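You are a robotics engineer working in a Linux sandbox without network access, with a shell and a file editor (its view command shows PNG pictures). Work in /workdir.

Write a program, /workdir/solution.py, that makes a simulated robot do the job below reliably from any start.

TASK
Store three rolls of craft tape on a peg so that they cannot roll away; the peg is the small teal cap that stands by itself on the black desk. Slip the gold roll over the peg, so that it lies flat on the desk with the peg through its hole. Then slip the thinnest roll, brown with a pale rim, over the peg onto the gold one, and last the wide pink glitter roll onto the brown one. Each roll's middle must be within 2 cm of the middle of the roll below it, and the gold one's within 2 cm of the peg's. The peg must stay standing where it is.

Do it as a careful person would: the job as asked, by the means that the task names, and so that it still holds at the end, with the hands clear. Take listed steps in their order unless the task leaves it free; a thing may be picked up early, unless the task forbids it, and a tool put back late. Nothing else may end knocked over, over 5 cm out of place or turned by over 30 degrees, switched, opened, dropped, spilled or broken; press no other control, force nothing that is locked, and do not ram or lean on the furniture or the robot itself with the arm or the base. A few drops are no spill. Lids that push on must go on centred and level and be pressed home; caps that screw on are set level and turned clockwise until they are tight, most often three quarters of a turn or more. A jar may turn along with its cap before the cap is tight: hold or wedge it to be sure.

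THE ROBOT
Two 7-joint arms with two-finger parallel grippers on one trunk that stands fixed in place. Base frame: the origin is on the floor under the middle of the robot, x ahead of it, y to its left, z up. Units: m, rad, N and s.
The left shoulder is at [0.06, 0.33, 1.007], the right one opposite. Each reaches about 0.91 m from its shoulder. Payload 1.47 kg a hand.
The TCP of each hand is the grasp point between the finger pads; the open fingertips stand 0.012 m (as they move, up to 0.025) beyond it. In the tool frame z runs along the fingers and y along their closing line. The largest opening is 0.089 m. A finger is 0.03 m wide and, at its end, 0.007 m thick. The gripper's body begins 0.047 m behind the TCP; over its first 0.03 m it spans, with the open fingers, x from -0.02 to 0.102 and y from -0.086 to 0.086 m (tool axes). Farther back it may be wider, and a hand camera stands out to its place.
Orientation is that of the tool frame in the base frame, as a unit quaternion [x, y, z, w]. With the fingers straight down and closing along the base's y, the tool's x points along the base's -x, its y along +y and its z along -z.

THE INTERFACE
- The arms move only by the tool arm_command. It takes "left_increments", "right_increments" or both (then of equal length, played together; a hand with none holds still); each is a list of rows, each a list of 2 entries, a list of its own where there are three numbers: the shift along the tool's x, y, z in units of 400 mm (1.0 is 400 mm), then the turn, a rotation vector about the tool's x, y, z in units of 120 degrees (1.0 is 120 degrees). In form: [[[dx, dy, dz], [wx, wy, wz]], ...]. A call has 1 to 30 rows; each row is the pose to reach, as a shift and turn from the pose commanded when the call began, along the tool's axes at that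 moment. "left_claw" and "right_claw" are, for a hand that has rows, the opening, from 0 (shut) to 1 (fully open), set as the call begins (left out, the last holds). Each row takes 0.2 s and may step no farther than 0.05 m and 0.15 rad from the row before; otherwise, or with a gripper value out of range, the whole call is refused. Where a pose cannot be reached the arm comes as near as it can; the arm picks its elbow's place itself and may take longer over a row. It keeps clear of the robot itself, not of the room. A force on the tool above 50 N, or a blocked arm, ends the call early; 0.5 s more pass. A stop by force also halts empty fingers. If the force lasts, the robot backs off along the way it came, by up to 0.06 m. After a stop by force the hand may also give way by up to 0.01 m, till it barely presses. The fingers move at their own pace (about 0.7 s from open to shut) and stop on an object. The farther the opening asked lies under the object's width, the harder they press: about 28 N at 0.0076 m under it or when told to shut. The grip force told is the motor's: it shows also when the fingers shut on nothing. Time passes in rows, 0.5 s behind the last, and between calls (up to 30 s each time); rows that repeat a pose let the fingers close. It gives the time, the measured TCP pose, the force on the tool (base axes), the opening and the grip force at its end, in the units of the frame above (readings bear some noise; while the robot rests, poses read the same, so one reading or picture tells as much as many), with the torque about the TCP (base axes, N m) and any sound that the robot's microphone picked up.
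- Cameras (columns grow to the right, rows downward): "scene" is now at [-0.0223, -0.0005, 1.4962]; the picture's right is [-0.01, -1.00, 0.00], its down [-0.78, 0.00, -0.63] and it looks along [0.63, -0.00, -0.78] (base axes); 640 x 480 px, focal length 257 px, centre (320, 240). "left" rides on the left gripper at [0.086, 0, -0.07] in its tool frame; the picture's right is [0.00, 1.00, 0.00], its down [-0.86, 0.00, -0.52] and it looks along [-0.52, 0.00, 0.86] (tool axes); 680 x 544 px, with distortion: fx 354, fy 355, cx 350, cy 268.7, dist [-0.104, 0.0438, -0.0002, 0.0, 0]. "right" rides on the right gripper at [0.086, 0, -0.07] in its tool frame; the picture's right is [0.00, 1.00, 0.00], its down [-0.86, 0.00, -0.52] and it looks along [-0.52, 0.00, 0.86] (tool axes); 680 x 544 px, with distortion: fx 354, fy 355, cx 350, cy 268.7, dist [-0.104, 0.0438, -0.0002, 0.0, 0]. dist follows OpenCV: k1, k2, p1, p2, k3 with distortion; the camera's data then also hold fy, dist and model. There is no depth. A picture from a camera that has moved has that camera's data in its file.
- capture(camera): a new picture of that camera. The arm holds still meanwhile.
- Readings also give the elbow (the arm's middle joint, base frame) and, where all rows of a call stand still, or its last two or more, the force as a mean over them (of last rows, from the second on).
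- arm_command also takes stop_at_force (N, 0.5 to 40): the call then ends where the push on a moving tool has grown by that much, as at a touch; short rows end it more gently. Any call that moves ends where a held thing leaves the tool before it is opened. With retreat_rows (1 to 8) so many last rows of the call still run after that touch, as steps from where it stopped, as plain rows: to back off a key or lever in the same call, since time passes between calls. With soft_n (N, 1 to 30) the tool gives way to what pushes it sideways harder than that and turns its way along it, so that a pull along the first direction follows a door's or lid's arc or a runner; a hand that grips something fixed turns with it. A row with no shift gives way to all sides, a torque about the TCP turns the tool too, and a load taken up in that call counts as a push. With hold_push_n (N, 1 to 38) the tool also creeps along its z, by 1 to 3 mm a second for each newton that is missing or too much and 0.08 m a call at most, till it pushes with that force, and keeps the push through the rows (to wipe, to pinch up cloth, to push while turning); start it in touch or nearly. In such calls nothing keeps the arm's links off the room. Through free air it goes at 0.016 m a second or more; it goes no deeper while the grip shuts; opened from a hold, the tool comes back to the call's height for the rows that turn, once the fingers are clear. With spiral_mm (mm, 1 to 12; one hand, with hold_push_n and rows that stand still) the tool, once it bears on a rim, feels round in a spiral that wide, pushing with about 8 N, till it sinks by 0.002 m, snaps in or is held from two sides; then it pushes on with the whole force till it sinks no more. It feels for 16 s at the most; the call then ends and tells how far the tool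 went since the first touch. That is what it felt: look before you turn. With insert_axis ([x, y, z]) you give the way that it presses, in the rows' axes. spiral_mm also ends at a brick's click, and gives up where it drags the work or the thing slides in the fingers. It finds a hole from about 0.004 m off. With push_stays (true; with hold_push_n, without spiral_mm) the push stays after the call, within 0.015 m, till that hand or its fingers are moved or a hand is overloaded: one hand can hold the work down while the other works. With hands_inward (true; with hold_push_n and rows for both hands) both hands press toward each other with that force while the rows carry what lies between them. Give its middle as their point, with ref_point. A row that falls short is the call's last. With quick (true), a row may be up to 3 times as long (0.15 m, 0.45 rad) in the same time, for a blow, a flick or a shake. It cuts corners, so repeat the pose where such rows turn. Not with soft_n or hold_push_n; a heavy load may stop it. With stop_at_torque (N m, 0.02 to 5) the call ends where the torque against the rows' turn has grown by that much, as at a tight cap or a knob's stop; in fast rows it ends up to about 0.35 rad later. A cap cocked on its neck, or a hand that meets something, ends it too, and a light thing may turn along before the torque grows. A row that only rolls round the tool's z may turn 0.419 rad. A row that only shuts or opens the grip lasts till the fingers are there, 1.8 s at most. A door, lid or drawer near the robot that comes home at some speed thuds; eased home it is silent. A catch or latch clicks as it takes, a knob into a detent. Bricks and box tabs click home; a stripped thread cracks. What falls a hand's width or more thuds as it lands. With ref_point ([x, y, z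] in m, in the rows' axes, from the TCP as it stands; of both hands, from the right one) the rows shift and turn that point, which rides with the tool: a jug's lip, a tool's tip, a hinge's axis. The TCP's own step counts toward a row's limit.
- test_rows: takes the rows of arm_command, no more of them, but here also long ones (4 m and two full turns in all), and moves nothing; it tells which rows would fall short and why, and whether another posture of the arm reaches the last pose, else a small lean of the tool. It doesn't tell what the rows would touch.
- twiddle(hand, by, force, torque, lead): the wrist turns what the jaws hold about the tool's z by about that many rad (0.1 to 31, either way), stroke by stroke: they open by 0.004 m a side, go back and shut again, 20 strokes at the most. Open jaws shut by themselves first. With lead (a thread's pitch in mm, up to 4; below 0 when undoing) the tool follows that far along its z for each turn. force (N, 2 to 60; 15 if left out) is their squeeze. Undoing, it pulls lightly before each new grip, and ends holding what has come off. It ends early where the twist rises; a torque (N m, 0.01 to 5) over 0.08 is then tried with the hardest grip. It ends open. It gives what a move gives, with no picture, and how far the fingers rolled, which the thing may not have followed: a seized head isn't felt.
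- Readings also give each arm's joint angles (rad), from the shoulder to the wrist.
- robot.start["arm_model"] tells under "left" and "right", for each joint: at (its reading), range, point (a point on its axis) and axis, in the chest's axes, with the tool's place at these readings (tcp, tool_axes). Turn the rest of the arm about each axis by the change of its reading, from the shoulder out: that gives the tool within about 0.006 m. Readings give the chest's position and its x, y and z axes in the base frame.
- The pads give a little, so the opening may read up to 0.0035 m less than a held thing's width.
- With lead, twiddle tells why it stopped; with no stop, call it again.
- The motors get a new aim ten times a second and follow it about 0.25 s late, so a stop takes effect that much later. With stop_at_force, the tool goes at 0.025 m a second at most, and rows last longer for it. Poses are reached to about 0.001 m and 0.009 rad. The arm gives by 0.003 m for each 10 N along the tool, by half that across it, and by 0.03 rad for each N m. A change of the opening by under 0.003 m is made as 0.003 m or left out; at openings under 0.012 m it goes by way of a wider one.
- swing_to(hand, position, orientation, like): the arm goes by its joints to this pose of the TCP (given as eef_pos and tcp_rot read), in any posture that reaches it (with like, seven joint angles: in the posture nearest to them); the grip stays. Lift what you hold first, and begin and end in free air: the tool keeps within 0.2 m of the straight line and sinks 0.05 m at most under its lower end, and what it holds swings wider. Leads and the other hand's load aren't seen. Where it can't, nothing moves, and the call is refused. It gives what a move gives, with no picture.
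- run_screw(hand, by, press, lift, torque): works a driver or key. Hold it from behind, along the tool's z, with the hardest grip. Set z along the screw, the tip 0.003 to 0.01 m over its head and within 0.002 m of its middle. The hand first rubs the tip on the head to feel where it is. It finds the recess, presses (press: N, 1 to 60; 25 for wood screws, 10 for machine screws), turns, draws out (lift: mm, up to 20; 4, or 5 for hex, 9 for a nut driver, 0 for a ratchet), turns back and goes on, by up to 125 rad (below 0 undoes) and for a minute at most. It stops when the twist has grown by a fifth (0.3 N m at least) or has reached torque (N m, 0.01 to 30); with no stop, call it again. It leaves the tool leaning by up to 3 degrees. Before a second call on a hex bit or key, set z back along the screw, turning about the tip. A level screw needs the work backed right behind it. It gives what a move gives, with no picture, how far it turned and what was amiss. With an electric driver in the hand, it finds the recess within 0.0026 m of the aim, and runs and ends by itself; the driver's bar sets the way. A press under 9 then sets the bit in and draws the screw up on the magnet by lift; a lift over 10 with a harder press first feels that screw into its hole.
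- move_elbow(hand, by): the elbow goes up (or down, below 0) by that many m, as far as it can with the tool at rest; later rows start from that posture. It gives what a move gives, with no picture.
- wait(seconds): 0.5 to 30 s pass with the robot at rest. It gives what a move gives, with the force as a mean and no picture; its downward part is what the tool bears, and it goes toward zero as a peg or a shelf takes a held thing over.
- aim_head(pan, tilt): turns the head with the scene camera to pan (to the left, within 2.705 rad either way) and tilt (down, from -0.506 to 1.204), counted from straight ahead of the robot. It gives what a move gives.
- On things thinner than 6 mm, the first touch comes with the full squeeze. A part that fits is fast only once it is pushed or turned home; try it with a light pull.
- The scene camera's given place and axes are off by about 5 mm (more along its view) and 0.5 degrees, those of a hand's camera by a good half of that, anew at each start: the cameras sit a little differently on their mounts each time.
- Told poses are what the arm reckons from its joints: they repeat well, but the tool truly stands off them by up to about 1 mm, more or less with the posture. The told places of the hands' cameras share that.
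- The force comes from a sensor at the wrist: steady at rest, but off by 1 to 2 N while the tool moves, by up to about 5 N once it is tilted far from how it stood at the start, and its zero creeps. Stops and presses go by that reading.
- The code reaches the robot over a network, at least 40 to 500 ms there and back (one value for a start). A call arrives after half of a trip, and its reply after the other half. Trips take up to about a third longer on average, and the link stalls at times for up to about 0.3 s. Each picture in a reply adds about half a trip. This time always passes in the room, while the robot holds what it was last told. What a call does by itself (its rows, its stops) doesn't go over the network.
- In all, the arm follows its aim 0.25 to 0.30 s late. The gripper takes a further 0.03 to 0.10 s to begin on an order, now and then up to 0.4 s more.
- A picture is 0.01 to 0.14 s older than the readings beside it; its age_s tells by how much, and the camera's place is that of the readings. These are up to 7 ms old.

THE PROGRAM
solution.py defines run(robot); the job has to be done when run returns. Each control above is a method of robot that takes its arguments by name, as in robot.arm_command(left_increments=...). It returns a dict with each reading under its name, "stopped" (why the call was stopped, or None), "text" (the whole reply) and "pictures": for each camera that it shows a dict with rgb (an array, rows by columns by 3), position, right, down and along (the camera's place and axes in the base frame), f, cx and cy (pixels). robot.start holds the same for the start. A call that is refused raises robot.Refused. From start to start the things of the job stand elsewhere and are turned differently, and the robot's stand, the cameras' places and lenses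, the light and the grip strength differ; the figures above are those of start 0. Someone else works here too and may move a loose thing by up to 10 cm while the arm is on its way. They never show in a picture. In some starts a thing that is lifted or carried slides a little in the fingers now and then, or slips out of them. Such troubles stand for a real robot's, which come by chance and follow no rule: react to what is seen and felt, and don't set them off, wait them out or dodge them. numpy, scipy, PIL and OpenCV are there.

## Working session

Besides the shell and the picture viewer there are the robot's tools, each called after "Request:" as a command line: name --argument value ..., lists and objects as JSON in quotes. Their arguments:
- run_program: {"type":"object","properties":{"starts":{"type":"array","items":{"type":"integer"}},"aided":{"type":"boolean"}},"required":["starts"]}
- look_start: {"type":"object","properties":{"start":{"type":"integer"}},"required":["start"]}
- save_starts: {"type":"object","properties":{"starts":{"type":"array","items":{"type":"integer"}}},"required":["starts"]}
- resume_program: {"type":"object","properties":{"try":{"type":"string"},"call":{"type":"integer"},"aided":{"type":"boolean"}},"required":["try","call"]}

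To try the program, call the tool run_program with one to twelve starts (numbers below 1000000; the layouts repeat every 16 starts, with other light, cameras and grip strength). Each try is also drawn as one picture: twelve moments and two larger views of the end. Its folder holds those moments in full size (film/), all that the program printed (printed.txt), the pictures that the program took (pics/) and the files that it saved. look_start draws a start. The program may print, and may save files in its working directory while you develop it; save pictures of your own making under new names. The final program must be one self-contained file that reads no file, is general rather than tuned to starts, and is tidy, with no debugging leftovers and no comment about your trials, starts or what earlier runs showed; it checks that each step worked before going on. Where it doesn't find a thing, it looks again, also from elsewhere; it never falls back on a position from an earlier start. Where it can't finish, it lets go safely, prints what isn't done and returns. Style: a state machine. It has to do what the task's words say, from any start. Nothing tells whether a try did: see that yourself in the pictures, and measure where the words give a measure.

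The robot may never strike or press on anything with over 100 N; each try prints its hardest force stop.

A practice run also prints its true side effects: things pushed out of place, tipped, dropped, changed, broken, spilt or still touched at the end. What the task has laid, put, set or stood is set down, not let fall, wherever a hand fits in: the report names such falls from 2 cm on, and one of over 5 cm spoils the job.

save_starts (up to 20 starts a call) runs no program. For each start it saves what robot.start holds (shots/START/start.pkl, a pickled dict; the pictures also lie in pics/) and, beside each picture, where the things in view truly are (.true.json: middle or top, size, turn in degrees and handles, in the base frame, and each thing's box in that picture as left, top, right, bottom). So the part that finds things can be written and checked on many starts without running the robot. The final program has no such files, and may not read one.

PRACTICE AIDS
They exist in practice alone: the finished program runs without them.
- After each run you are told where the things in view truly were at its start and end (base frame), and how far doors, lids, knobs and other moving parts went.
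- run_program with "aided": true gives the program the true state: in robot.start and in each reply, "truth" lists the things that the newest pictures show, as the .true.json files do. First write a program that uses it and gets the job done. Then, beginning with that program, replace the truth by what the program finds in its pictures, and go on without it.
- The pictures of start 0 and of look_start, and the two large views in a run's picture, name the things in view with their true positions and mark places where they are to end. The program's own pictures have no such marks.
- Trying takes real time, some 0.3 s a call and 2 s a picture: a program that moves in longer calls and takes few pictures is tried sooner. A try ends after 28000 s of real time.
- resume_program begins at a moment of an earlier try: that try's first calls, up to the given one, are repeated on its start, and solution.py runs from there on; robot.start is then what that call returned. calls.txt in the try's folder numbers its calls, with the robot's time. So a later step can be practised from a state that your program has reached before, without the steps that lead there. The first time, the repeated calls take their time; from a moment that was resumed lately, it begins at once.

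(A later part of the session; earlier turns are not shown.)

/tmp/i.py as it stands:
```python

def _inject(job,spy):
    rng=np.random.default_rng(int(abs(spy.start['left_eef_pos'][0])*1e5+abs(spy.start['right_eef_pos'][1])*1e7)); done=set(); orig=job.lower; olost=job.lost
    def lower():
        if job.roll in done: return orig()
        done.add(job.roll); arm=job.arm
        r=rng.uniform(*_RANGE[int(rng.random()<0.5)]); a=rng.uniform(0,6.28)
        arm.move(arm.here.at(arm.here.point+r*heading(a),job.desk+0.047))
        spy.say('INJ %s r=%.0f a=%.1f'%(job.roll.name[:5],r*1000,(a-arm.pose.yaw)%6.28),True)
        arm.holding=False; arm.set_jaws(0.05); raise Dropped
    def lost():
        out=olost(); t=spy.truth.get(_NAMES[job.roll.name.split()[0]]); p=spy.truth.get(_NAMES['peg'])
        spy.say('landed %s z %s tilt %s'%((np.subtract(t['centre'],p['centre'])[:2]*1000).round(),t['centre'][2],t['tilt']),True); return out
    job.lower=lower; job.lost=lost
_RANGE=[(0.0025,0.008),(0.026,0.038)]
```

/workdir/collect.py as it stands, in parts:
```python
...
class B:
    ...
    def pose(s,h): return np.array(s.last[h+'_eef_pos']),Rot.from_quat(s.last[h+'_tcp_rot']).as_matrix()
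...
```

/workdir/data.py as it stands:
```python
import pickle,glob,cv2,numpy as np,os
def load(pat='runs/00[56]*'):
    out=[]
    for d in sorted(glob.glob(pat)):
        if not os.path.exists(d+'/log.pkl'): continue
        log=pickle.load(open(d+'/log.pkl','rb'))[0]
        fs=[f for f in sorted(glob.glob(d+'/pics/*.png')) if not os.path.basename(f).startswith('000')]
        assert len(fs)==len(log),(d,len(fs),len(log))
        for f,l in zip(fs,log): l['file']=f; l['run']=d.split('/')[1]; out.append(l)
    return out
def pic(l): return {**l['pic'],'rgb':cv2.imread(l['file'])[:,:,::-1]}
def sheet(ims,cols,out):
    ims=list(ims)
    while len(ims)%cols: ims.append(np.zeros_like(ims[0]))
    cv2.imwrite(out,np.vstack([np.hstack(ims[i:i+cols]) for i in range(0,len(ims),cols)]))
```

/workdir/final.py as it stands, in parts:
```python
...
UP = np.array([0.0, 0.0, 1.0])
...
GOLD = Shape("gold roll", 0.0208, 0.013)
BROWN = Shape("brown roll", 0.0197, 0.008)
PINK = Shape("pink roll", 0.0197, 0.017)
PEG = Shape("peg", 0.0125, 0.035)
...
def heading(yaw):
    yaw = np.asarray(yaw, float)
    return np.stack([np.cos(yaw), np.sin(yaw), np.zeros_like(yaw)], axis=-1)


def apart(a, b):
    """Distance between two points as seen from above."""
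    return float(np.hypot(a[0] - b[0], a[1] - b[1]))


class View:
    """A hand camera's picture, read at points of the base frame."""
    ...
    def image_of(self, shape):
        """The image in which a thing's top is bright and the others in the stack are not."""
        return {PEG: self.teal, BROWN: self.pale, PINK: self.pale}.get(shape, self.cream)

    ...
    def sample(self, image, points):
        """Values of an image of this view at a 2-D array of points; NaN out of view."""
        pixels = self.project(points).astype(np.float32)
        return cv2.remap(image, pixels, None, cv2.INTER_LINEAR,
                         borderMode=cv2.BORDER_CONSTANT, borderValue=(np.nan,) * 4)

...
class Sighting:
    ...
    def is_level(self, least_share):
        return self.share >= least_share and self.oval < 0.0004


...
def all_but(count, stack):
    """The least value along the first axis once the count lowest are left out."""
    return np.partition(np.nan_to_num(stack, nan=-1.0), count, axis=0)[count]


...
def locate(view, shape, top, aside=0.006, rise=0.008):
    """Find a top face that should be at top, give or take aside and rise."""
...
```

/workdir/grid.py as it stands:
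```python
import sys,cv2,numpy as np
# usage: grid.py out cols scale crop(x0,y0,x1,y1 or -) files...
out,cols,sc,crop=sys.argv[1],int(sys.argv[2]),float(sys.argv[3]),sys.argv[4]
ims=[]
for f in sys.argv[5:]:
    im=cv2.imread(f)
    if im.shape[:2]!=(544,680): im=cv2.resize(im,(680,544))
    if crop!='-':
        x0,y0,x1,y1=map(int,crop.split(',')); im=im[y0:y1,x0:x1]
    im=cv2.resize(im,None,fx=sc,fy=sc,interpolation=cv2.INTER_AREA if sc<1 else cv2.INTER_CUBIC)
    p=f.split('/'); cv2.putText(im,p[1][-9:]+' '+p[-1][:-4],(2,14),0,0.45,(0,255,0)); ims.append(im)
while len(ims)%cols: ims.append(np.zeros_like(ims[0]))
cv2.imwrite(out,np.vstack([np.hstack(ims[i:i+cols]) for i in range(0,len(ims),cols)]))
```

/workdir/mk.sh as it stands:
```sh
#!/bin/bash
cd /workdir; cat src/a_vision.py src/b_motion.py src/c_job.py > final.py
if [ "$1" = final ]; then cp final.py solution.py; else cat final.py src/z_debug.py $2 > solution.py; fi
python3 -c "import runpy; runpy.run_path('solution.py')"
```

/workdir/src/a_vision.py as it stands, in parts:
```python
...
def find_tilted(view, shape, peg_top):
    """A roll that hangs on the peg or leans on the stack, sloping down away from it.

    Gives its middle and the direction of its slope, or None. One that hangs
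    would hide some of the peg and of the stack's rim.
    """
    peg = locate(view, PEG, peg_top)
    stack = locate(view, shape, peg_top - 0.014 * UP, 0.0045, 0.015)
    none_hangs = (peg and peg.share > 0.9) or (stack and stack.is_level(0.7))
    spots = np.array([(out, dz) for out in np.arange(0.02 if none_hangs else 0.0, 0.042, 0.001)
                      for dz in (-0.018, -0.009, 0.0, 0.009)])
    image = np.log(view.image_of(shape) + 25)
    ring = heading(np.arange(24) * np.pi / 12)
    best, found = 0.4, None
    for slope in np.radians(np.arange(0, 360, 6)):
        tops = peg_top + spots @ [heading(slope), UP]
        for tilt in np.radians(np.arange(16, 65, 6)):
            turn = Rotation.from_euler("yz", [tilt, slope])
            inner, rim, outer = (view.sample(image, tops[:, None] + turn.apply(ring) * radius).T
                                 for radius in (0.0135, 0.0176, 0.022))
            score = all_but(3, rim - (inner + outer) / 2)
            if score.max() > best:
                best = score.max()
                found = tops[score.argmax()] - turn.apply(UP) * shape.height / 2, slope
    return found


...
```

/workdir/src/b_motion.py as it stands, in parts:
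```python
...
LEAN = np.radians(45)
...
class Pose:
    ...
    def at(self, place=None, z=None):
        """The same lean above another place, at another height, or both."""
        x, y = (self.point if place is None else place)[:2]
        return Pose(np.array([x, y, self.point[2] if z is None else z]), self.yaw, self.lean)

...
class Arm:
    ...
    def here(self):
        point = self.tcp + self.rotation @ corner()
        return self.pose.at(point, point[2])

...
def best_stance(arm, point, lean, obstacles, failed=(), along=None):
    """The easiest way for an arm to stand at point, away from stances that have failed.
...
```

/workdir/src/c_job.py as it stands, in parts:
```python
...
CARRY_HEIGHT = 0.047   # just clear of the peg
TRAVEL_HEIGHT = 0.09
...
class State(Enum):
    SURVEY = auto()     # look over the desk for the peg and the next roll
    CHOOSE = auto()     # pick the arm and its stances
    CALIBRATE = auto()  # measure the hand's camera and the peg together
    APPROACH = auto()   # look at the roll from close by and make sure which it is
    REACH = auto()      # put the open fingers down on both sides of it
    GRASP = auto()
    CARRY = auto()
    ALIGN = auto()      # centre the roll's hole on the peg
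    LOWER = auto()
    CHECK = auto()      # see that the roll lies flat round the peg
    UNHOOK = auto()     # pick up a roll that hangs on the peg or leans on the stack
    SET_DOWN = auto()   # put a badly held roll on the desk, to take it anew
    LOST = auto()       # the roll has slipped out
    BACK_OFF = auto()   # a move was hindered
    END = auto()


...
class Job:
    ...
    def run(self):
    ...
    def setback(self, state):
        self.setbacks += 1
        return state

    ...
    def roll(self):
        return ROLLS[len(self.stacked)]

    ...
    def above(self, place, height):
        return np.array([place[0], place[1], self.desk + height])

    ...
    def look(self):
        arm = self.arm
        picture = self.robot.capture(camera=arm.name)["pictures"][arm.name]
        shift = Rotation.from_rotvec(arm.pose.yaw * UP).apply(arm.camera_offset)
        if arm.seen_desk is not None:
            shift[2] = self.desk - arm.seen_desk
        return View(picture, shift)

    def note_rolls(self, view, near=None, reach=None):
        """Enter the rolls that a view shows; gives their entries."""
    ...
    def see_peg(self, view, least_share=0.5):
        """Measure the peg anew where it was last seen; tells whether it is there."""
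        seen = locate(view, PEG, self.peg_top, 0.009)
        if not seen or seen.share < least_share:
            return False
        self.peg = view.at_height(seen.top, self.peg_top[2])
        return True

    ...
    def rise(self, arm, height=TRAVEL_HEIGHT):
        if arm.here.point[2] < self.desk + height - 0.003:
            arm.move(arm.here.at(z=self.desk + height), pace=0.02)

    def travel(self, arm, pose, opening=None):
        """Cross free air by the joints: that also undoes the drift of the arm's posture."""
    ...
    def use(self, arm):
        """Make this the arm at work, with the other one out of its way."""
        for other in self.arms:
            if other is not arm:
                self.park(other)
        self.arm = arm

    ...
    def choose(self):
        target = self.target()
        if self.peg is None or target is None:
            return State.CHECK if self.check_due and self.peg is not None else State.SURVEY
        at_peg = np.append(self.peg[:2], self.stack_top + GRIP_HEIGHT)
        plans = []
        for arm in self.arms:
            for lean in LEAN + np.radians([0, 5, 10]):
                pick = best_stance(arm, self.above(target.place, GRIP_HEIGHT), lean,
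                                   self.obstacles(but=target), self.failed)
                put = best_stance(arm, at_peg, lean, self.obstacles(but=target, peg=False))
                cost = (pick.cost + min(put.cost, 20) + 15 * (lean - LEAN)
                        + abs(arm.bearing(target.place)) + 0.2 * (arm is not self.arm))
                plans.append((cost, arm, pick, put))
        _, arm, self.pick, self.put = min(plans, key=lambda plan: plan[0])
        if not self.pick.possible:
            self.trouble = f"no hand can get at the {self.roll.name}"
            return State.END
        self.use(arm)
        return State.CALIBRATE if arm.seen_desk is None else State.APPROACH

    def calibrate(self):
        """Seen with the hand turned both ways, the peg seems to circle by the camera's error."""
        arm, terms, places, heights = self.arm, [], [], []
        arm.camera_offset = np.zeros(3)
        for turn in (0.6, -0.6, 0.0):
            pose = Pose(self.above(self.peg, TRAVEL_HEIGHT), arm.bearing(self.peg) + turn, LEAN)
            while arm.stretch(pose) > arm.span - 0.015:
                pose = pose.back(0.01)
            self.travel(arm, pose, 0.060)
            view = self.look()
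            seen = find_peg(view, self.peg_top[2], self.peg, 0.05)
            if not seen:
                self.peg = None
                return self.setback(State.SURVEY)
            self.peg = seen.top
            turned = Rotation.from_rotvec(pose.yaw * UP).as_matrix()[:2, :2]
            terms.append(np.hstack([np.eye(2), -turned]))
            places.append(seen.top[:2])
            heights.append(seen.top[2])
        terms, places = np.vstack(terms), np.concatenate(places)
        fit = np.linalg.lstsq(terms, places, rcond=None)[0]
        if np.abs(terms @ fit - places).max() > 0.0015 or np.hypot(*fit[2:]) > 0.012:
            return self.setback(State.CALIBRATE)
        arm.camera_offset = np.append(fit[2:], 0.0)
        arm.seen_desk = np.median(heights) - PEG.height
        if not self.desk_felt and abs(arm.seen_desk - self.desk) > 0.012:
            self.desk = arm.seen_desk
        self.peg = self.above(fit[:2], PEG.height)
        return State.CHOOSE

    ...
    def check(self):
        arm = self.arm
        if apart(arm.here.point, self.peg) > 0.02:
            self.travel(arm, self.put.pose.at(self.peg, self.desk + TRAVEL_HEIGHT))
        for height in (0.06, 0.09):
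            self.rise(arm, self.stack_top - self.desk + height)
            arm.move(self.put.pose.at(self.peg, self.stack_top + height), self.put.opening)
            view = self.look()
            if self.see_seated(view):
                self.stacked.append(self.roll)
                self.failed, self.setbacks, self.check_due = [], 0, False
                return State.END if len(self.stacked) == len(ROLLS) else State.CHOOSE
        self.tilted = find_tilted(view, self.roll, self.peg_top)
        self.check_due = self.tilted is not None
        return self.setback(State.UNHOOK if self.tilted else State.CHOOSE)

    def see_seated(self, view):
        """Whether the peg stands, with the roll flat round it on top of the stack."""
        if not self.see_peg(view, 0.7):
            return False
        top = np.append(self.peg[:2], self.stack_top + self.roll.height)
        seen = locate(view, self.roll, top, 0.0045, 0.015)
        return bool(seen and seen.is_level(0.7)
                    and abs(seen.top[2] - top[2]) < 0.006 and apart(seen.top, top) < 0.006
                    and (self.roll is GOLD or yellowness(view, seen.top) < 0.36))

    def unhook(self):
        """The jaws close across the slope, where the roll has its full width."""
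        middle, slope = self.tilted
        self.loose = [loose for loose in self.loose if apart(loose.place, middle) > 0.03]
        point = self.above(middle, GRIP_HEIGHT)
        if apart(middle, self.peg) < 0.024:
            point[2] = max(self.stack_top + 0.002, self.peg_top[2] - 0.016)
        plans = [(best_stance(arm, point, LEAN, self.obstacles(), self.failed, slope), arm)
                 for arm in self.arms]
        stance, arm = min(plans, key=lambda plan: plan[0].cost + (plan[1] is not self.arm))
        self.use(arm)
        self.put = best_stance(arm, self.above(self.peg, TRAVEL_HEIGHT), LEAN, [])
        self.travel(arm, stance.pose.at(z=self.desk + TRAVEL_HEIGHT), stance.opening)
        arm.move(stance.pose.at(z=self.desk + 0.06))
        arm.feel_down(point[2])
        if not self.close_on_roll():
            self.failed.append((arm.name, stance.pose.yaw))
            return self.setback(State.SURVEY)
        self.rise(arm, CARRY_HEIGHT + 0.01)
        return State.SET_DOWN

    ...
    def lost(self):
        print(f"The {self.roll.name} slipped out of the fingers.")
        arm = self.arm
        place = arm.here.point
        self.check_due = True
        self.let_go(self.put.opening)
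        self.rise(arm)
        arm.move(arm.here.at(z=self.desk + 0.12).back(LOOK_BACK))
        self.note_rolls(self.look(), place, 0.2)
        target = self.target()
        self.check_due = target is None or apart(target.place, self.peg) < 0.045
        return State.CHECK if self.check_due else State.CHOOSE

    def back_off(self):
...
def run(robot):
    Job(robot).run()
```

```bash
cd /workdir && python3 - <<'E'
import data,subprocess
L=data.load('runs/020_start206')
fs=[L[i]['file'] for i in (53,54,55,56,57)]
L=data.load('runs/020_start205')
fs+=[l['file'] for l in L if l['tag'].startswith('check gold')][:3]
subprocess.run(['python3','grid.py','pics/a.png','4','0.9','150,180,550,544']+fs)
E
grep -vE " J " runs/020_start205/trace.txt | awk '/INJ gold/{f=1} f' | cut -c1-190 | head -24
```

```text
  64.1 INJ gold  r=31 a=0.3
  65.6 PEG [0.735, -0.105, 0.767] tilt 0 in lower
  65.6 gold /lower:Dropped
  65.6 lost gold  [('unnam', [0.856, -0.017]), ('unnam', [0.802, 0.207])] peg [ 0.7402 -0.1001  0.7862]
  70.7   pic 17
  70.7 landed [28. 20.] z 0.756 tilt 0
  70.7 check gold  [('unnam', [0.855, -0.02]), ('unnam', [0.802, 0.207]), ('gold ', [0.763, -0.085])] peg [ 0.7402 -0.1001  0.7862]
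  74.0   pic 18
  74.0     locate peg ([-4.4, -4.6, -0.6], 0.89, 0.14)
  74.0     locate gold roll None
  77.0   pic 19
  77.0     locate peg ([-0.3, 0.1, -0.8], 0.97, 0.11)
  77.0     locate gold roll None
  77.0     locate peg ([-0.0, -0.0, -0.8], 0.97, 0.11)
  77.0     locate gold roll None
  77.0 gold /check>UNHOOK
  77.0 unhook gold  [('unnam', [0.855, -0.02]), ('unnam', [0.802, 0.207]), ('gold ', [0.763, -0.085])] peg [ 0.7357 -0.1045  0.7862]
  89.2 set_down gold  [('unnam', [0.855, -0.02]), ('unnam', [0.802, 0.207])] peg [ 0.7357 -0.1045  0.7862]
  99.2 choose gold  [('unnam', [0.855, -0.02]), ('unnam', [0.802, 0.207]), ('gold ', [0.736, -0.195])] peg [ 0.7357 -0.1045  0.7862]
  99.2    right pick [0.    0.198 0.785 0.06  0.467] put [0.    0.322 0.785 0.06  0.489]
  99.2 approach gold  [('unnam', [0.855, -0.02]), ('unnam', [0.802, 0.207]), ('gold ', [0.736, -0.195])] peg [ 0.7357 -0.1045  0.7862]
 103.2   pic 20
 103.2 reach gold  [('unnam', [0.855, -0.02]), ('unnam', [0.802, 0.207]), ('gold ', [0.739, -0.192])] peg [ 0.7357 -0.1045  0.7862]
 105.4   pic 21
```

View /workdir/pics/a.png

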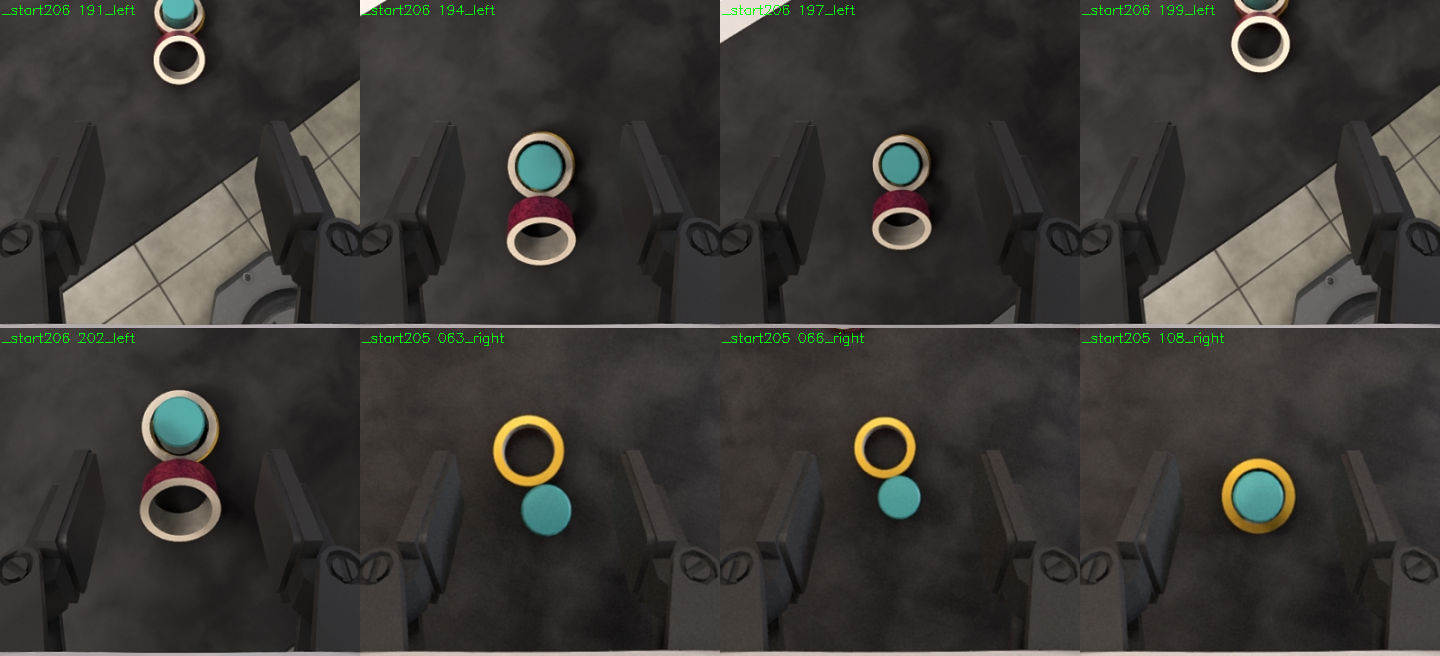

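```bash
cd /workdir && python3 - <<'E'
import runpy,numpy as np,data
G=runpy.run_path('final.py'); globals().update({k:v for k,v in G.items() if not k.startswith('__')})
L=data.load('runs/020_start206')
for i in (54,55):
    l=L[i]; sh=Rotation.from_rotvec(l['yaw']*UP).apply(l['off']); sh[2]=l['desk']-l['seen_desk']; view=View(data.pic(l),sh); pt=np.array([0.6905,-0.0993,0.7849])
    spots = np.array([(out, dz) for out in np.arange(0.02, 0.052, 0.001) for dz in (-0.018, -0.009, 0.0, 0.009)])
    image = np.log(view.image_of(PINK) + 25); ring = heading(np.arange(24) * np.pi / 12); B=[]
    for slope in np.radians(np.arange(0, 360, 6)):
        tops = pt + spots @ [heading(slope), UP]
        for tilt in np.radians(np.arange(16, 65, 6)):
            turn = Rotation.from_euler("yz", [tilt, slope])
            inner, rim, outer = (view.sample(image, tops[:, None] + turn.apply(ring) * radius).T for radius in (0.0135, 0.0176, 0.022))
            s=all_but(3, rim - (inner + outer) / 2); B.append((round(float(s.max()),2),round(np.degrees(slope)),round(np.degrees(tilt)),spots[s.argmax()].round(3).tolist()))
    print(sorted(B,reverse=True)[:4], l['truth']['pink']['centre'])
E
```

```text
[(0.18, 144, 34, [0.043, -0.009]), (0.14, 150, 40, [0.043, -0.009]), (0.03, 144, 40, [0.043, -0.009]), (0.02, 192, 22, [0.032, -0.018])] [0.659, -0.079, 0.768]
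[(0.22, 150, 40, [0.043, -0.009]), (0.16, 150, 34, [0.045, -0.018]), (0.16, 144, 34, [0.044, -0.018]), (0.03, 144, 40, [0.042, -0.009])] [0.659, -0.079, 0.768]
```

```bash
cd /workdir && cat > ft4.py <<'E'
import runpy,numpy as np,data,pickle,time
from multiprocessing import Pool
G=runpy.run_path('final.py'); globals().update({k:v for k,v in G.items() if not k.startswith('__')})
SH={'gold':GOLD,'brown':BROWN,'pink':PINK}
def ft(view, shape, peg_top):
    peg = locate(view, PEG, peg_top)
    stack = locate(view, shape, peg_top - 0.014 * UP, 0.0045, 0.015)
    none_hangs = (peg and peg.share > 0.9) or (stack and stack.is_level(0.7))
    spots = np.array([(out, dz) for out in np.arange(0.02 if none_hangs else 0.0, 0.049, 0.001)
                      for dz in (-0.018, -0.009, 0.0, 0.009)])
    image = np.log(view.image_of(shape) + 25)
    ring = heading(np.arange(24) * np.pi / 12)
    best, found = -9, None
    for slope in np.radians(np.arange(0, 360, 2.5)):
        tops = peg_top + spots @ [heading(slope), UP]
        for tilt in np.radians(np.arange(16, 65, 6)):
            turn = Rotation.from_euler("yz", [tilt, slope])
            inner, rim, outer = (view.sample(image, tops[:, None] + turn.apply(ring) * radius).T
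                                 for radius in (0.0135, 0.0176, 0.022))
            score = all_but(3, rim - (inner + outer) / 2)
            if score.max() > best:
                best = score.max()
                found = tops[score.argmax()] - turn.apply(UP) * shape.height / 2, slope
    return best,found
def f(a):
    l,name,kind=a
    sh=Rotation.from_rotvec(l['yaw']*UP).apply(l['off']); sh[2]=l['desk']-l['seen_desk']
    v=View(data.pic(l),sh); t=time.process_time(); b,r=ft(v,SH[name],l['pegtop'])
    return kind,l['file'][5:],name,round(float(b),2),np.round((r[0]-l['truth'][name]['centre'])*1000).tolist() if kind=='tilted' else None,round(time.process_time()-t,1)
L=data.load('runs/01[1-8]*')+data.load('runs/02*'); cases=[]
for i,l in enumerate(L):
    t=l['tag'].split(); p=l['truth']['peg']
    if t[0]!='check' or l['seen_desk'] is None or not p: continue
    l['pegtop']=np.array([*p['centre'][:2],l['desk']+0.035]); r=l['truth'][t[1]]
    if r and 10<r['tilt']<170 and apart(r['centre'],l['pegtop'])<0.06: cases.append((l,t[1],'tilted'))
    elif r and apart(r['centre'],l['pegtop'])<0.005 and t[1]!='pink': cases.append((l,{'gold':'brown','brown':'pink'}[t[1]],'none'))
R=Pool().map(f,cases)
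for r in R:
    if r[0]=='tilted': print(r)
print(sorted([r[3] for r in R if r[0]=='none'])[-8:],len(R))
E
time python3 ft4.py
```

```text
('tilted', '012_start38/pics/116_left.png', 'brown', 0.7, [0.0, 1.0, -7.0], 0.8)
('tilted', '012_start38/pics/119_left.png', 'brown', 0.83, [-1.0, 1.0, -7.0], 0.9)
('tilted', '012_start39/pics/116_left.png', 'brown', 0.84, [1.0, 0.0, 1.0], 0.6)
('tilted', '012_start39/pics/120_left.png', 'brown', 0.81, [1.0, 0.0, 1.0], 0.6)
('tilted', '013_start33/pics/120_left.png', 'brown', 0.81, [0.0, 2.0, 2.0], 0.6)
('tilted', '013_start33/pics/123_left.png', 'brown', 0.82, [-1.0, 2.0, 2.0], 0.6)
('tilted', '013_start34/pics/151_left.png', 'brown', 0.85, [1.0, -0.0, 1.0], 0.6)
('tilted', '013_start34/pics/154_left.png', 'brown', 0.85, [-0.0, -0.0, 1.0], 0.7)
('tilted', '013_start34/pics/242_left.png', 'pink', 0.06, [2.0, 2.0, -7.0], 0.8)
('tilted', '013_start34/pics/245_left.png', 'pink', 0.55, [-1.0, -1.0, 1.0], 0.7)
('tilted', '013_start36/pics/133_left.png', 'brown', 0.97, [0.0, 1.0, -7.0], 1.0)
('tilted', '013_start36/pics/136_left.png', 'brown', 0.96, [0.0, 1.0, -7.0], 0.9)
('tilted', '013_start36/pics/204_right.png', 'pink', 0.63, [1.0, -1.0, 0.0], 0.6)
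('tilted', '013_start36/pics/207_right.png', 'pink', 0.65, [1.0, 0.0, 0.0], 0.6)
('tilted', '013_start37/pics/145_left.png', 'brown', 0.76, [0.0, 0.0, -7.0], 1.0)
('tilted', '013_start37/pics/148_left.png', 'brown', 0.8, [0.0, 1.0, -7.0], 1.0)
('tilted', '013_start37/pics/217_left.png', 'pink', 0.02, [1.0, 3.0, 10.0], 0.7)
('tilted', '013_start37/pics/220_left.png', 'pink', 0.81, [0.0, -1.0, -9.0], 0.7)
('tilted', '013_start38/pics/141_left.png', 'brown', 0.88, [-1.0, 1.0, 1.0], 0.6)
('tilted', '013_start38/pics/145_left.png', 'brown', 0.85, [-1.0, 1.0, 1.0], 0.6)
('tilted', '013_start39/pics/137_left.png', 'brown', 0.9, [0.0, 1.0, 1.0], 0.5)
('tilted', '013_start39/pics/140_left.png', 'brown', 0.85, [3.0, -1.0, 10.0], 0.7)
('tilted', '013_start39/pics/208_left.png', 'pink', 0.76, [1.0, 1.0, -0.0], 0.6)
('tilted', '013_start39/pics/212_left.png', 'pink', 0.74, [1.0, -0.0, -0.0], 0.6)
('tilted', '020_start201/pics/114_left.png', 'brown', 0.82, [-1.0, -2.0, 1.0], 0.7)
('tilted', '020_start201/pics/118_left.png', 'brown', 1.1, [0.0, -1.0, 1.0], 0.6)
('tilted', '020_start201/pics/186_left.png', 'pink', 0.72, [0.0, -2.0, 0.0], 0.6)
('tilted', '020_start201/pics/189_left.png', 'pink', 0.71, [0.0, -2.0, 0.0], 0.6)
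('tilted', '020_start206/pics/123_left.png', 'brown', 0.29, [-1.0, -4.0, 12.0], 0.6)
('tilted', '020_start206/pics/127_left.png', 'brown', 1.12, [0.0, -0.0, 2.0], 0.6)
('tilted', '020_start206/pics/194_left.png', 'pink', 0.84, [-1.0, 2.0, -8.0], 0.6)
('tilted', '020_start206/pics/197_left.png', 'pink', 0.83, [-1.0, 2.0, -8.0], 0.6)
[0.02, 0.02, 0.02, 0.02, 0.02, 0.02, 0.03, 0.03] 153
real	0m54.838s
user	1m43.397s
sys	0m0.259s
```

```bash
cd /workdir && python3 - <<'E'
p='/workdir/src/a_vision.py'; t=open(p).read()
def rep(old,new):
    global t
    assert t.count(old)==1,old; t=t.replace(old,new)
rep("0.02 if none_hangs else 0.0, 0.042, 0.001)","0.02 if none_hangs else 0.0, 0.049, 0.001)")
rep("np.arange(0, 360, 6)","np.arange(0, 360, 2.5)")
rep("best, found = 0.4, None","best, found = 0.35, None")
open(p,'w').write(t)
p='/workdir/src/c_job.py'; t=open(p).read()
rep('''    CHECK = auto()      # see that the roll lies flat round the peg
''','''    CHECK = auto()      # see that the roll lies flat round the peg
    REVISIT = auto()    # go back over the peg, where a missing roll may have landed
''')
rep('''        if self.peg is None or target is None:
            return State.CHECK if self.check_due and self.peg is not None else State.SURVEY
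''','''        if self.peg is not None and self.check_due and not (target and target.shape is self.roll):
            return State.REVISIT
        if self.peg is None or target is None:
            return State.SURVEY
''')
rep('''        if apart(arm.here.point, self.peg) > 0.02:
            self.travel(arm, self.put.pose.at(self.peg, self.desk + TRAVEL_HEIGHT))
''','')
rep('''    def unhook(self):
''','''    def revisit(self):
        """It takes a calibrated camera to tell the rolls of the stack apart by their height."""
        self.use(min(self.arms, key=lambda arm: (arm.seen_desk is None, arm is not self.arm)))
        self.put = best_stance(self.arm, self.above(self.peg, TRAVEL_HEIGHT), LEAN, [])
        self.travel(self.arm, self.put.pose)
        return State.CHECK

    def unhook(self):
''')
rep('''        self.put = best_stance(arm, self.above(self.peg, TRAVEL_HEIGHT), LEAN, [])
        self.travel(arm, stance.pose''','''        self.travel(arm, stance.pose''')
rep('''        self.note_rolls(self.look(), place, 0.2)
        target = self.target()
        self.check_due = target is None or apart(target.place, self.peg) < 0.045
        return State.CHECK if self.check_due else State.CHOOSE
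''','''        known = list(self.loose)
        new = [entry for entry in self.note_rolls(self.look(), place, 0.2) if entry not in known]
        if len(new) != 1 or apart(new[0].place, self.peg) < 0.055:
            return State.REVISIT
        new[0].shape = self.roll
        return State.CHOOSE
''')
rep('''            return self.setback(State.SURVEY)
        self.rise(arm, CARRY_HEIGHT + 0.01)''','''            return self.setback(State.REVISIT)
        self.rise(arm, CARRY_HEIGHT + 0.01)''')
open(p,'w').write(t)
E
./mk.sh dev /tmp/i.py
python3 - <<'E'
import glob,re,numpy as np
rows={'peg':[],'gold':[],'brown':[],'pink':[]}
for f in sorted(glob.glob('/workdir/runs/01[478]*/trace.txt')):
    st=''
    for l in open(f):
        w=l.split()
        if w[1] in ('survey','choose','calibrate','approach','reach','grasp','carry','align','lower','check','lost','set_down','unhook'): st=w[1]; roll=w[2]
        m=re.search(r'locate (\w+).*?\((\[.*?\]), ([\d.]+), ([\d.]+)\)',l)
        if m and st=='check': rows[m[1]].append((float(m[3]),float(m[4]),eval(m[2])[2],np.hypot(*eval(m[2])[:2]),f.split('/')[3],roll))
for k,v in rows.items():
    a=np.array([r[:4] for r in v]); print(k,len(v),'share',np.sort(a[:,0])[:8],'oval',np.sort(a[:,1])[-3:],'dz',np.sort(a[:,2])[[0,1,-2,-1]],'aside',np.sort(a[:,3])[-2:].round(1))
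print(sorted(rows['peg'])[:5])
E
```

```text
peg 102 share [0.79 0.89 0.89 0.89 0.9  0.9  0.9  0.9 ] oval [0.2  0.2  0.25] dz [-13.5 -12.6   2.5   2.7] aside [0.9 1.2]
gold 34 share [1. 1. 1. 1. 1. 1. 1. 1.] oval [0.03 0.03 0.03] dz [-2.9 -2.1  1.1  1.1] aside [1.1 1.1]
brown 34 share [0.81 0.88 0.9  0.94 0.96 0.96 0.97 0.99] oval [0.1  0.11 0.18] dz [-2.1 -1.6  2.4  3. ] aside [1.4 1.7]
pink 34 share [1. 1. 1. 1. 1. 1. 1. 1.] oval [0.03 0.04 0.06] dz [-4.3 -3.6  1.4  1.5] aside [1. 1.]
[(0.79, 0.2, -9.8, np.float64(0.5), '017_start100', 'pink'), (0.89, 0.05, -8.6, np.float64(0.1), '014_start51', 'pink'), (0.89, 0.06, -7.5, np.float64(0.7071067811865475), '018_start111', 'pink'), (0.89, 0.13, 0.3, np.float64(0.6403124237432849), '014_start46', 'brown'), (0.9, 0.04, 1.1, np.float64(0.223606797749979), '014_start49', 'brown')]
```

```bash
cd /workdir && python3 - <<'E'
p='/workdir/src/c_job.py'; t=open(p).read()
def rep(old,new):
    global t
    assert t.count(old)==1,old; t=t.replace(old,new)
rep("if not self.see_peg(view, 0.7):","if not self.see_peg(view, 0.6):")
rep('''        return bool(seen and seen.is_level(0.7)
                    and abs(seen.top[2] - top[2]) < 0.006 and apart(seen.top, top) < 0.006
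''','''        return bool(seen and seen.is_level(0.7) and apart(seen.top, top) < 0.006
                    and abs(seen.top[2] - top[2]) < 0.003 + self.roll.height / 3
''')
open(p,'w').write(t)
E
./mk.sh dev /tmp/i.py
```

```text
(no output)
```

Request:
run_program --starts '[200,202,203,204,205,206,207,208,209,210]' --aided true

```text
start 200: the program ran to its end; ended at 135 s after 86 calls; force stops 0; side effects: washi gold tipped; foil washi tape was let fall 3 cm into its place; picture: runs/021_start200/film.png
truly, at the start (base frame, m): foil washi tape middle [0.69, -0.097, 0.756], turned -70.0 degrees; desk front strip top [0.64, 0.25, 0.75], turned -90.0 degrees; lettered washi tape middle [0.533, 0.477, 0.754], turned -29.0 degrees; glitter washi tape middle [0.745, 0.203, 0.758], turned -131.0 degrees; box lid middle [0.885, 0.345, 0.847], turned -90.0 degrees; glue stick cap middle [0.64, 0.0, 0.767], turned -90.0 degrees; torn sticker middle [0.845, 0.222, 0.75], turned -78.0 degrees; gift box middle [0.885, 0.345, 0.798], turned -90.0 degrees; blossom note pack middle [0.867, 0.119, 0.751], turned -90.0 degrees; ink pad middle [0.89, 0.464, 0.757], turned 0.0 degrees
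truly, at the end (base frame, m): foil washi tape middle [0.657, -0.011, 0.771], turned -140.0 degrees; desk front strip top [0.64, 0.25, 0.75], turned -90.0 degrees; lettered washi tape middle [0.533, 0.477, 0.754], turned -29.0 degrees; glitter washi tape middle [0.745, 0.203, 0.758], turned -131.0 degrees; box lid middle [0.885, 0.345, 0.847], turned -90.0 degrees; glue stick middle [0.64, 0.75, 0.791], turned -90.0 degrees; gift box middle [0.885, 0.345, 0.798], turned -90.0 degrees; eye patch sachet middle [0.87, -0.385, 0.754], turned -85.0 degrees
truly, parts that move: ink pad lid turns from 0 (shut) to 180 (open) degrees: 180 at the start, 180 to 180 on the way, 180 at the end
The gold roll slipped out of the fingers.
Not on the peg: gold roll, brown roll, pink roll; the gold roll was not found.
INJ gold  r=4 a=4.6; PEG [0.638, 0.001, 0.767] tilt 0 in lower; gold /lower:Dropped; landed [ 19. -12.] z 0.771 tilt 90; gold /check>CHOOSE; gold /approach>CHOOSE; gold /approach>CHOOSE

start 202: the program ran to its end; ended at 291 s after 219 calls; force stops 0; side effects: washi glitter tipped; washi gold tipped; picture: runs/021_start202/film.png
truly, at the start (base frame, m): foil washi tape middle [0.644, -0.435, 0.756], turned 73.0 degrees; desk front strip top [0.69, 0.2, 0.75], turned -90.0 degrees; lettered washi tape middle [0.587, 0.43, 0.754], turned 149.0 degrees; glitter washi tape middle [0.718, 0.262, 0.758], turned -56.0 degrees; glue stick cap middle [0.69, -0.05, 0.767], turned -90.0 degrees
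truly, at the end (base frame, m): foil washi tape middle [0.699, -0.051, 0.756], turned -57.0 degrees; desk front strip top [0.69, 0.2, 0.75], turned -90.0 degrees; lettered washi tape middle [0.698, -0.052, 0.767], turned 90.0 degrees; glitter washi tape middle [0.697, -0.051, 0.779], turned 18.0 degrees; glue stick middle [0.69, 0.7, 0.791], turned -90.0 degrees
truly, parts that move: ink pad lid turns from 0 (shut) to 180 (open) degrees: 180 at the start, 180 to 180 on the way, 180 at the end
The gold roll slipped out of the fingers.
The gold roll slipped out of the fingers.
The brown roll slipped out of the fingers.
The brown roll slipped out of the fingers.
The pink roll slipped out of the fingers.
The gold, brown and pink rolls are on the peg.
gold /carry:Dropped; landed [ -51. -234.] z 0.756 tilt 0; INJ gold  r=7 a=1.2; PEG [0.69, -0.052, 0.767] tilt 0 in lower; gold /lower:Dropped; landed [-4. 49.] z 0.756 tilt 180; gold /check>CHOOSE; brown/carry:Dropped; landed [-103.  482.] z 0.754 tilt 0; INJ brown r=7 a=0.4; brown/lower:Dropped; landed [10.  1.] z 0.78 tilt 49; brown/check>UNHOOK; PEG [0.695, -0.05, 0.767] tilt 0 in unhook; INJ pink  r=27 a=1.6; pink /lower:Dropped; landed [15. 23.] z 0.805 tilt 0

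start 203: the program ran to its end; ended at 357 s after 242 calls; force stops 0; side effects: washi glitter tipped; picture: runs/021_start203/film.png
truly, at the start (base frame, m): foil washi tape middle [0.715, -0.187, 0.756], turned 55.0 degrees; desk front strip top [0.74, 0.25, 0.75], turned -90.0 degrees; lettered washi tape middle [0.788, 0.07, 0.754], turned -6.0 degrees; glitter washi tape middle [0.86, 0.241, 0.758], turned -33.0 degrees
truly, at the end (base frame, m): foil washi tape middle [0.74, -0.002, 0.756], turned 28.0 degrees; desk front strip top [0.74, 0.25, 0.75], turned -90.0 degrees; lettered washi tape middle [0.739, -0.003, 0.767], turned 26.0 degrees; glitter washi tape middle [0.74, -0.003, 0.779], turned -170.0 degrees
truly, parts that move: ink pad lid turns from 0 (shut) to 180 (open) degrees: 180 at the start, 180 to 180 on the way, 180 at the end
The gold roll slipped out of the fingers.
The gold roll slipped out of the fingers.
The brown roll slipped out of the fingers.
The brown roll slipped out of the fingers.
The pink roll slipped out of the fingers.
The pink roll slipped out of the fingers.
The gold, brown and pink rolls are on the peg.
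gold /carry:Dropped; landed [ -31. -161.] z 0.756 tilt 0; INJ gold  r=3 a=0.4; gold /lower:Dropped; landed [3. 3.] z 0.781 tilt 38; gold /check>UNHOOK; PEG [0.74, -0.002, 0.767] tilt 0 in unhook; INJ brown r=3 a=0.0; brown/lower:Dropped; landed [3. 0.] z 0.78 tilt 38; brown/check>UNHOOK; brown/carry:Dropped; landed [ -1. -93.] z 0.754 tilt 0; pink /carry:Dropped; landed [ 98. 215.] z 0.758 tilt 0; INJ pink  r=27 a=0.0; pink /lower:Dropped; landed [ 64. -26.] z 0.758 tilt 180

start 204: the program ran to its end; ended at 353 s after 210 calls; force stops 0; side effects: foil washi tape was let fall 4 cm into its place; picture: runs/021_start204/film.png
truly, at the start (base frame, m): foil washi tape middle [0.668, -0.185, 0.756], turned 42.0 degrees; desk front strip top [0.74, 0.2, 0.75], turned -90.0 degrees; lettered washi tape middle [0.68, 0.46, 0.754], turned -148.0 degrees; glitter washi tape middle [0.729, 0.29, 0.758], turned 23.0 degrees; glue stick cap middle [0.74, -0.05, 0.767], turned -90.0 degrees; bead bracelet middle [0.96, -0.074, 0.755], turned -90.0 degrees; review notepad middle [0.979, -0.202, 0.752], turned -89.0 degrees; flower ruler middle [1.001, -0.126, 0.751], turned -89.0 degrees; chilli sticker sheet middle [0.989, -0.32, 0.75], its own corners [[0.898, -0.26, 0.75], [0.9, -0.383, 0.751], [1.079, -0.38, 0.75], [1.077, -0.257, 0.75]], 100% lying open; reading sticker middle [0.968, -0.006, 0.75], turned -90.0 degrees
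truly, at the end (base frame, m): foil washi tape middle [0.743, -0.052, 0.756], turned 52.0 degrees; desk front strip top [0.74, 0.2, 0.75], turned -90.0 degrees; lettered washi tape middle [0.745, -0.054, 0.767], turned -163.0 degrees; glitter washi tape middle [0.745, -0.053, 0.779], turned -3.0 degrees
truly, parts that move: ink pad lid turns from 0 (shut) to 180 (open) degrees: 180 at the start, 180 to 180 on the way, 180 at the end; stapler arm turns from 0 (shut) to 9 (open) degrees: -0 at the start, -0 to -0 on the way, -0 at the end
The gold roll slipped out of the fingers.
The brown roll slipped out of the fingers.
The brown roll slipped out of the fingers.
The brown roll slipped out of the fingers.
The pink roll slipped out of the fingers.
The pink roll slipped out of the fingers.
The pink roll slipped out of the fingers.
The gold, brown and pink rolls are on the peg.
INJ gold  r=3 a=2.2; PEG [0.745, -0.053, 0.767] tilt 0 in lower; gold /lower:Dropped; landed [-2.  1.] z 0.756 tilt 0; brown/approach>CHOOSE; brown/approach>CHOOSE; brown/carry:Dropped; landed [-80. 376.] z 0.754 tilt 0; brown/carry:Dropped; landed [-66. 196.] z 0.754 tilt 0; INJ brown r=7 a=5.5; brown/lower:Dropped; landed [ 0. -8.] z 0.78 tilt 49; brown/check>UNHOOK; brown/approach>CHOOSE; pink /carry:Dropped; landed [-19. 306.] z 0.758 tilt 0; pink /carry:Dropped; landed [-46.  96.] z 0.758 tilt 0; INJ pink  r=3 a=2.5; pink /lower:Dropped; landed [ 0. -1.] z 0.779 tilt 0

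start 205: the program ran to its end; ended at 323 s after 213 calls; force stops 0; side effects: none; picture: runs/021_start205/film.png
truly, at the start (base frame, m): foil washi tape middle [0.665, -0.295, 0.756], turned 149.0 degrees; desk front strip top [0.74, 0.15, 0.75], turned -90.0 degrees; lettered washi tape middle [0.857, -0.019, 0.754], turned -74.0 degrees; glitter washi tape middle [0.796, 0.206, 0.758], turned -113.0 degrees; glue stick cap middle [0.74, -0.1, 0.767], turned -90.0 degrees
truly, at the end (base frame, m): foil washi tape middle [0.736, -0.104, 0.756], turned 156.0 degrees; desk front strip top [0.74, 0.15, 0.75], turned -90.0 degrees; lettered washi tape middle [0.736, -0.104, 0.767], turned -41.0 degrees; glitter washi tape middle [0.736, -0.106, 0.779], turned -135.0 degrees; glue stick middle [0.74, 0.65, 0.791], turned -90.0 degrees
truly, parts that move: ink pad lid turns from 0 (shut) to 180 (open) degrees: 180 at the start, 180 to 180 on the way, 180 at the end
The gold roll slipped out of the fingers.
The brown roll slipped out of the fingers.
The pink roll slipped out of the fingers.
The gold, brown and pink rolls are on the peg.
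INJ gold  r=31 a=0.3; PEG [0.735, -0.105, 0.767] tilt 0 in lower; gold /lower:Dropped; landed [26. 22.] z 0.756 tilt 0; gold /check>UNHOOK; INJ brown r=7 a=2.3; brown/lower:Dropped; landed [-5.  2.] z 0.78 tilt 45; brown/check>UNHOOK; INJ pink  r=6 a=0.1; pink /lower:Dropped; landed [ 7. -5.] z 0.786 tilt 30; pink /check>UNHOOK; pink /approach>CHOOSE

start 206: the program ran to its end; ended at 306 s after 211 calls; force stops 0; side effects: washi gold tipped; picture: runs/021_start206/film.png
truly, at the start (base frame, m): foil washi tape middle [0.626, -0.354, 0.756], turned -33.0 degrees; desk front strip top [0.69, 0.15, 0.75], turned -90.0 degrees; lettered washi tape middle [0.632, 0.289, 0.754], turned -33.0 degrees; glitter washi tape middle [0.714, 0.063, 0.758], turned -136.0 degrees
truly, at the end (base frame, m): foil washi tape middle [0.69, -0.099, 0.756], turned -100.0 degrees; desk front strip top [0.69, 0.15, 0.75], turned -90.0 degrees; lettered washi tape middle [0.691, -0.1, 0.767], turned -6.0 degrees; glitter washi tape middle [0.69, -0.1, 0.779], turned -154.0 degrees; glue stick middle [0.69, 0.65, 0.791], turned -90.0 degrees; glue stick cap middle [0.69, -0.099, 0.767], turned -91.0 degrees
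truly, parts that move: ink pad lid turns from 0 (shut) to 180 (open) degrees: 180 at the start, 180 to 180 on the way, 180 at the end
The gold roll slipped out of the fingers.
The brown roll slipped out of the fingers.
The pink roll slipped out of the fingers.
The gold, brown and pink rolls are on the peg.
INJ gold  r=6 a=3.2; gold /lower:Dropped; landed [-6. -3.] z 0.803 tilt 0; gold /check>UNHOOK; INJ brown r=34 a=1.9; brown/lower:Dropped; landed [10. 33.] z 0.761 tilt 22; brown/check>UNHOOK; INJ pink  r=33 a=3.2; pink /lower:Dropped; landed [-29.  18.] z 0.804 tilt 0; pink /check>UNHOOK; pink /approach>CHOOSE

start 207: the program ran to its end; ended at 860 s after 513 calls; force stops 0; side effects: washi gold tipped; picture: runs/021_start207/film.png
truly, at the start (base frame, m): foil washi tape middle [0.777, -0.416, 0.756], turned -174.0 degrees; desk front strip top [0.74, 0.2, 0.75], turned -90.0 degrees; lettered washi tape middle [0.669, 0.088, 0.754], turned -60.0 degrees; glitter washi tape middle [0.649, -0.02, 0.758], turned 62.0 degrees; glue stick cap middle [0.74, -0.05, 0.767], turned -90.0 degrees
truly, at the end (base frame, m): foil washi tape middle [0.737, -0.058, 0.781], turned -160.0 degrees; desk front strip top [0.74, 0.2, 0.75], turned -90.0 degrees; lettered washi tape middle [0.669, 0.088, 0.754], turned -60.0 degrees; glitter washi tape middle [0.649, -0.02, 0.758], turned 62.0 degrees
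truly, parts that move: stapler arm turns from 0 (shut) to 9 (open) degrees: -0 at the start, -0 to -0 on the way, -0 at the end; ink pad lid turns from 0 (shut) to 180 (open) degrees: 180 at the start, 180 to 180 on the way, 180 at the end
The gold roll slipped out of the fingers.
Not on the peg: gold roll, brown roll, pink roll; too many attempts at the gold roll failed.
gold /reach>CHOOSE; gold /approach>CHOOSE; INJ gold  r=8 a=4.1; gold /lower:Dropped; landed [-3. -8.] z 0.781 tilt 50; gold /check>CHOOSE; gold /calibrate>SURVEY; gold /calibrate>SURVEY; gold /calibrate>SURVEY; gold /calibrate>SURVEY; gold /calibrate>SURVEY; gold /calibrate>SURVEY; gold /calibrate>SURVEY; gold /calibrate>SURVEY; gold /calibrate>SURVEY; gold /calibrate>SURVEY; gold /calibrate>SURVEY; gold /calibrate>SURVEY; gold /calibrate>SURVEY; gold /calibrate>SURVEY; gold /calibrate>SURVEY; gold /calibrate>SURVEY; gold /calibrate>SURVEY

start 208: the program ran to its end; ended at 307 s after 224 calls; force stops 0; side effects: none; picture: runs/021_start208/film.png
truly, at the start (base frame, m): foil washi tape middle [0.796, -0.257, 0.756], turned 73.0 degrees; desk front strip top [0.69, 0.2, 0.75], turned -90.0 degrees; lettered washi tape middle [0.794, 0.432, 0.754], turned -53.0 degrees; glitter washi tape middle [0.731, 0.157, 0.758], turned -2.0 degrees
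truly, at the end (base frame, m): foil washi tape middle [0.69, -0.05, 0.756], turned 18.0 degrees; desk front strip top [0.69, 0.2, 0.75], turned -90.0 degrees; lettered washi tape middle [0.689, -0.052, 0.767], turned -62.0 degrees; glitter washi tape middle [0.69, -0.052, 0.779], turned -23.0 degrees; glue stick middle [0.69, 0.7, 0.791], turned -90.0 degrees
truly, parts that move: ink pad lid turns from 0 (shut) to 180 (open) degrees: 180 at the start, 180 to 180 on the way, 180 at the end; stapler arm turns from 0 (shut) to 9 (open) degrees: -0 at the start, -0 to -0 on the way, -0 at the end; punch button slides from 0 (shut) to 6 (open) mm: -0 at the start, -0 to -0 on the way, -0 at the end
The gold roll slipped out of the fingers.
The brown roll slipped out of the fingers.
The brown roll slipped out of the fingers.
The pink roll slipped out of the fingers.
The gold, brown and pink rolls are on the peg.
INJ gold  r=3 a=1.3; gold /lower:Dropped; landed [-1.  3.] z 0.782 tilt 34; gold /check>UNHOOK; INJ brown r=4 a=2.6; brown/lower:Dropped; landed [-2.  5.] z 0.779 tilt 45; brown/check>UNHOOK; brown/carry:Dropped; landed [ 7. 87.] z 0.754 tilt 0; INJ pink  r=5 a=6.2; pink /lower:Dropped; landed [10. -5.] z 0.786 tilt 32; pink /check>UNHOOK; PEG [0.689, -0.052, 0.767] tilt 0 in unhook

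start 209: the program ran to its end; ended at 305 s after 210 calls; force stops 0; side effects: washi gold tipped; picture: runs/021_start209/film.png
truly, at the start (base frame, m): foil washi tape middle [0.629, -0.401, 0.756], turned 2.0 degrees; desk front strip top [0.69, 0.2, 0.75], turned -90.0 degrees; lettered washi tape middle [0.772, 0.359, 0.754], turned 64.0 degrees; glitter washi tape middle [0.758, 0.012, 0.758], turned -133.0 degrees; glue stick cap middle [0.69, -0.05, 0.767], turned -90.0 degrees
truly, at the end (base frame, m): foil washi tape middle [0.69, -0.049, 0.756], turned 170.0 degrees; desk front strip top [0.69, 0.2, 0.75], turned -90.0 degrees; lettered washi tape middle [0.692, -0.049, 0.767], turned 58.0 degrees; glitter washi tape middle [0.691, -0.05, 0.779], turned 173.0 degrees; glue stick middle [0.69, 0.7, 0.791], turned -90.0 degrees
The gold roll slipped out of the fingers.
The brown roll slipped out of the fingers.
The pink roll slipped out of the fingers.
The gold, brown and pink rolls are on the peg.
INJ gold  r=6 a=5.7; gold /lower:Dropped; landed [48.  1.] z 0.756 tilt 180; gold /check>UNHOOK; INJ brown r=5 a=5.2; brown/lower:Dropped; landed [ 83. 409.] z 0.754 tilt 0; brown/check>UNHOOK; INJ pink  r=36 a=0.9; pink /lower:Dropped; landed [11. 35.] z 0.804 tilt 0; pink /check>UNHOOK

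start 210: the program ran to its end; ended at 252 s after 175 calls; force stops 0; side effects: washi gold tipped; picture: runs/021_start210/film.png
truly, at the start (base frame, m): foil washi tape middle [0.716, -0.294, 0.756], turned 171.0 degrees; desk front strip top [0.74, 0.15, 0.75], turned -90.0 degrees; lettered washi tape middle [0.702, 0.299, 0.754], turned -92.0 degrees; glitter washi tape middle [0.832, 0.028, 0.758], turned 177.0 degrees; glue stick cap middle [0.74, -0.1, 0.767], turned -90.0 degrees
truly, at the end (base frame, m): foil washi tape middle [0.739, -0.098, 0.756], turned 142.0 degrees; desk front strip top [0.74, 0.15, 0.75], turned -90.0 degrees; lettered washi tape middle [0.738, -0.098, 0.767], turned -143.0 degrees; glitter washi tape middle [0.737, -0.099, 0.779], turned 162.0 degrees; glue stick middle [0.74, 0.65, 0.791], turned -90.0 degrees
truly, parts that move: ink pad lid turns from 0 (shut) to 180 (open) degrees: 180 at the start, 180 to 180 on the way, 180 at the end; stapler arm turns from 0 (shut) to 9 (open) degrees: -0 at the start, -0 to -0 on the way, -0 at the end
The gold roll slipped out of the fingers.
The brown roll slipped out of the fingers.
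The pink roll slipped out of the fingers.
The gold, brown and pink rolls are on the peg.
gold /reach>CHOOSE; gold /approach>CHOOSE; INJ gold  r=7 a=4.5; PEG [0.74, -0.098, 0.767] tilt 0 in lower; gold /lower:Dropped; landed [  1. -48.] z 0.756 tilt 180; gold /check>CHOOSE; INJ brown r=28 a=0.2; PEG [0.737, -0.098, 0.767] tilt 0 in lower; brown/lower:Dropped; landed [31. -9.] z 0.762 tilt 24; brown/check>UNHOOK; brown align err [31. -9.] tilt 24; INJ pink  r=4 a=4.8; pink /lower:Dropped; landed [ 0. -1.] z 0.779 tilt 0
```

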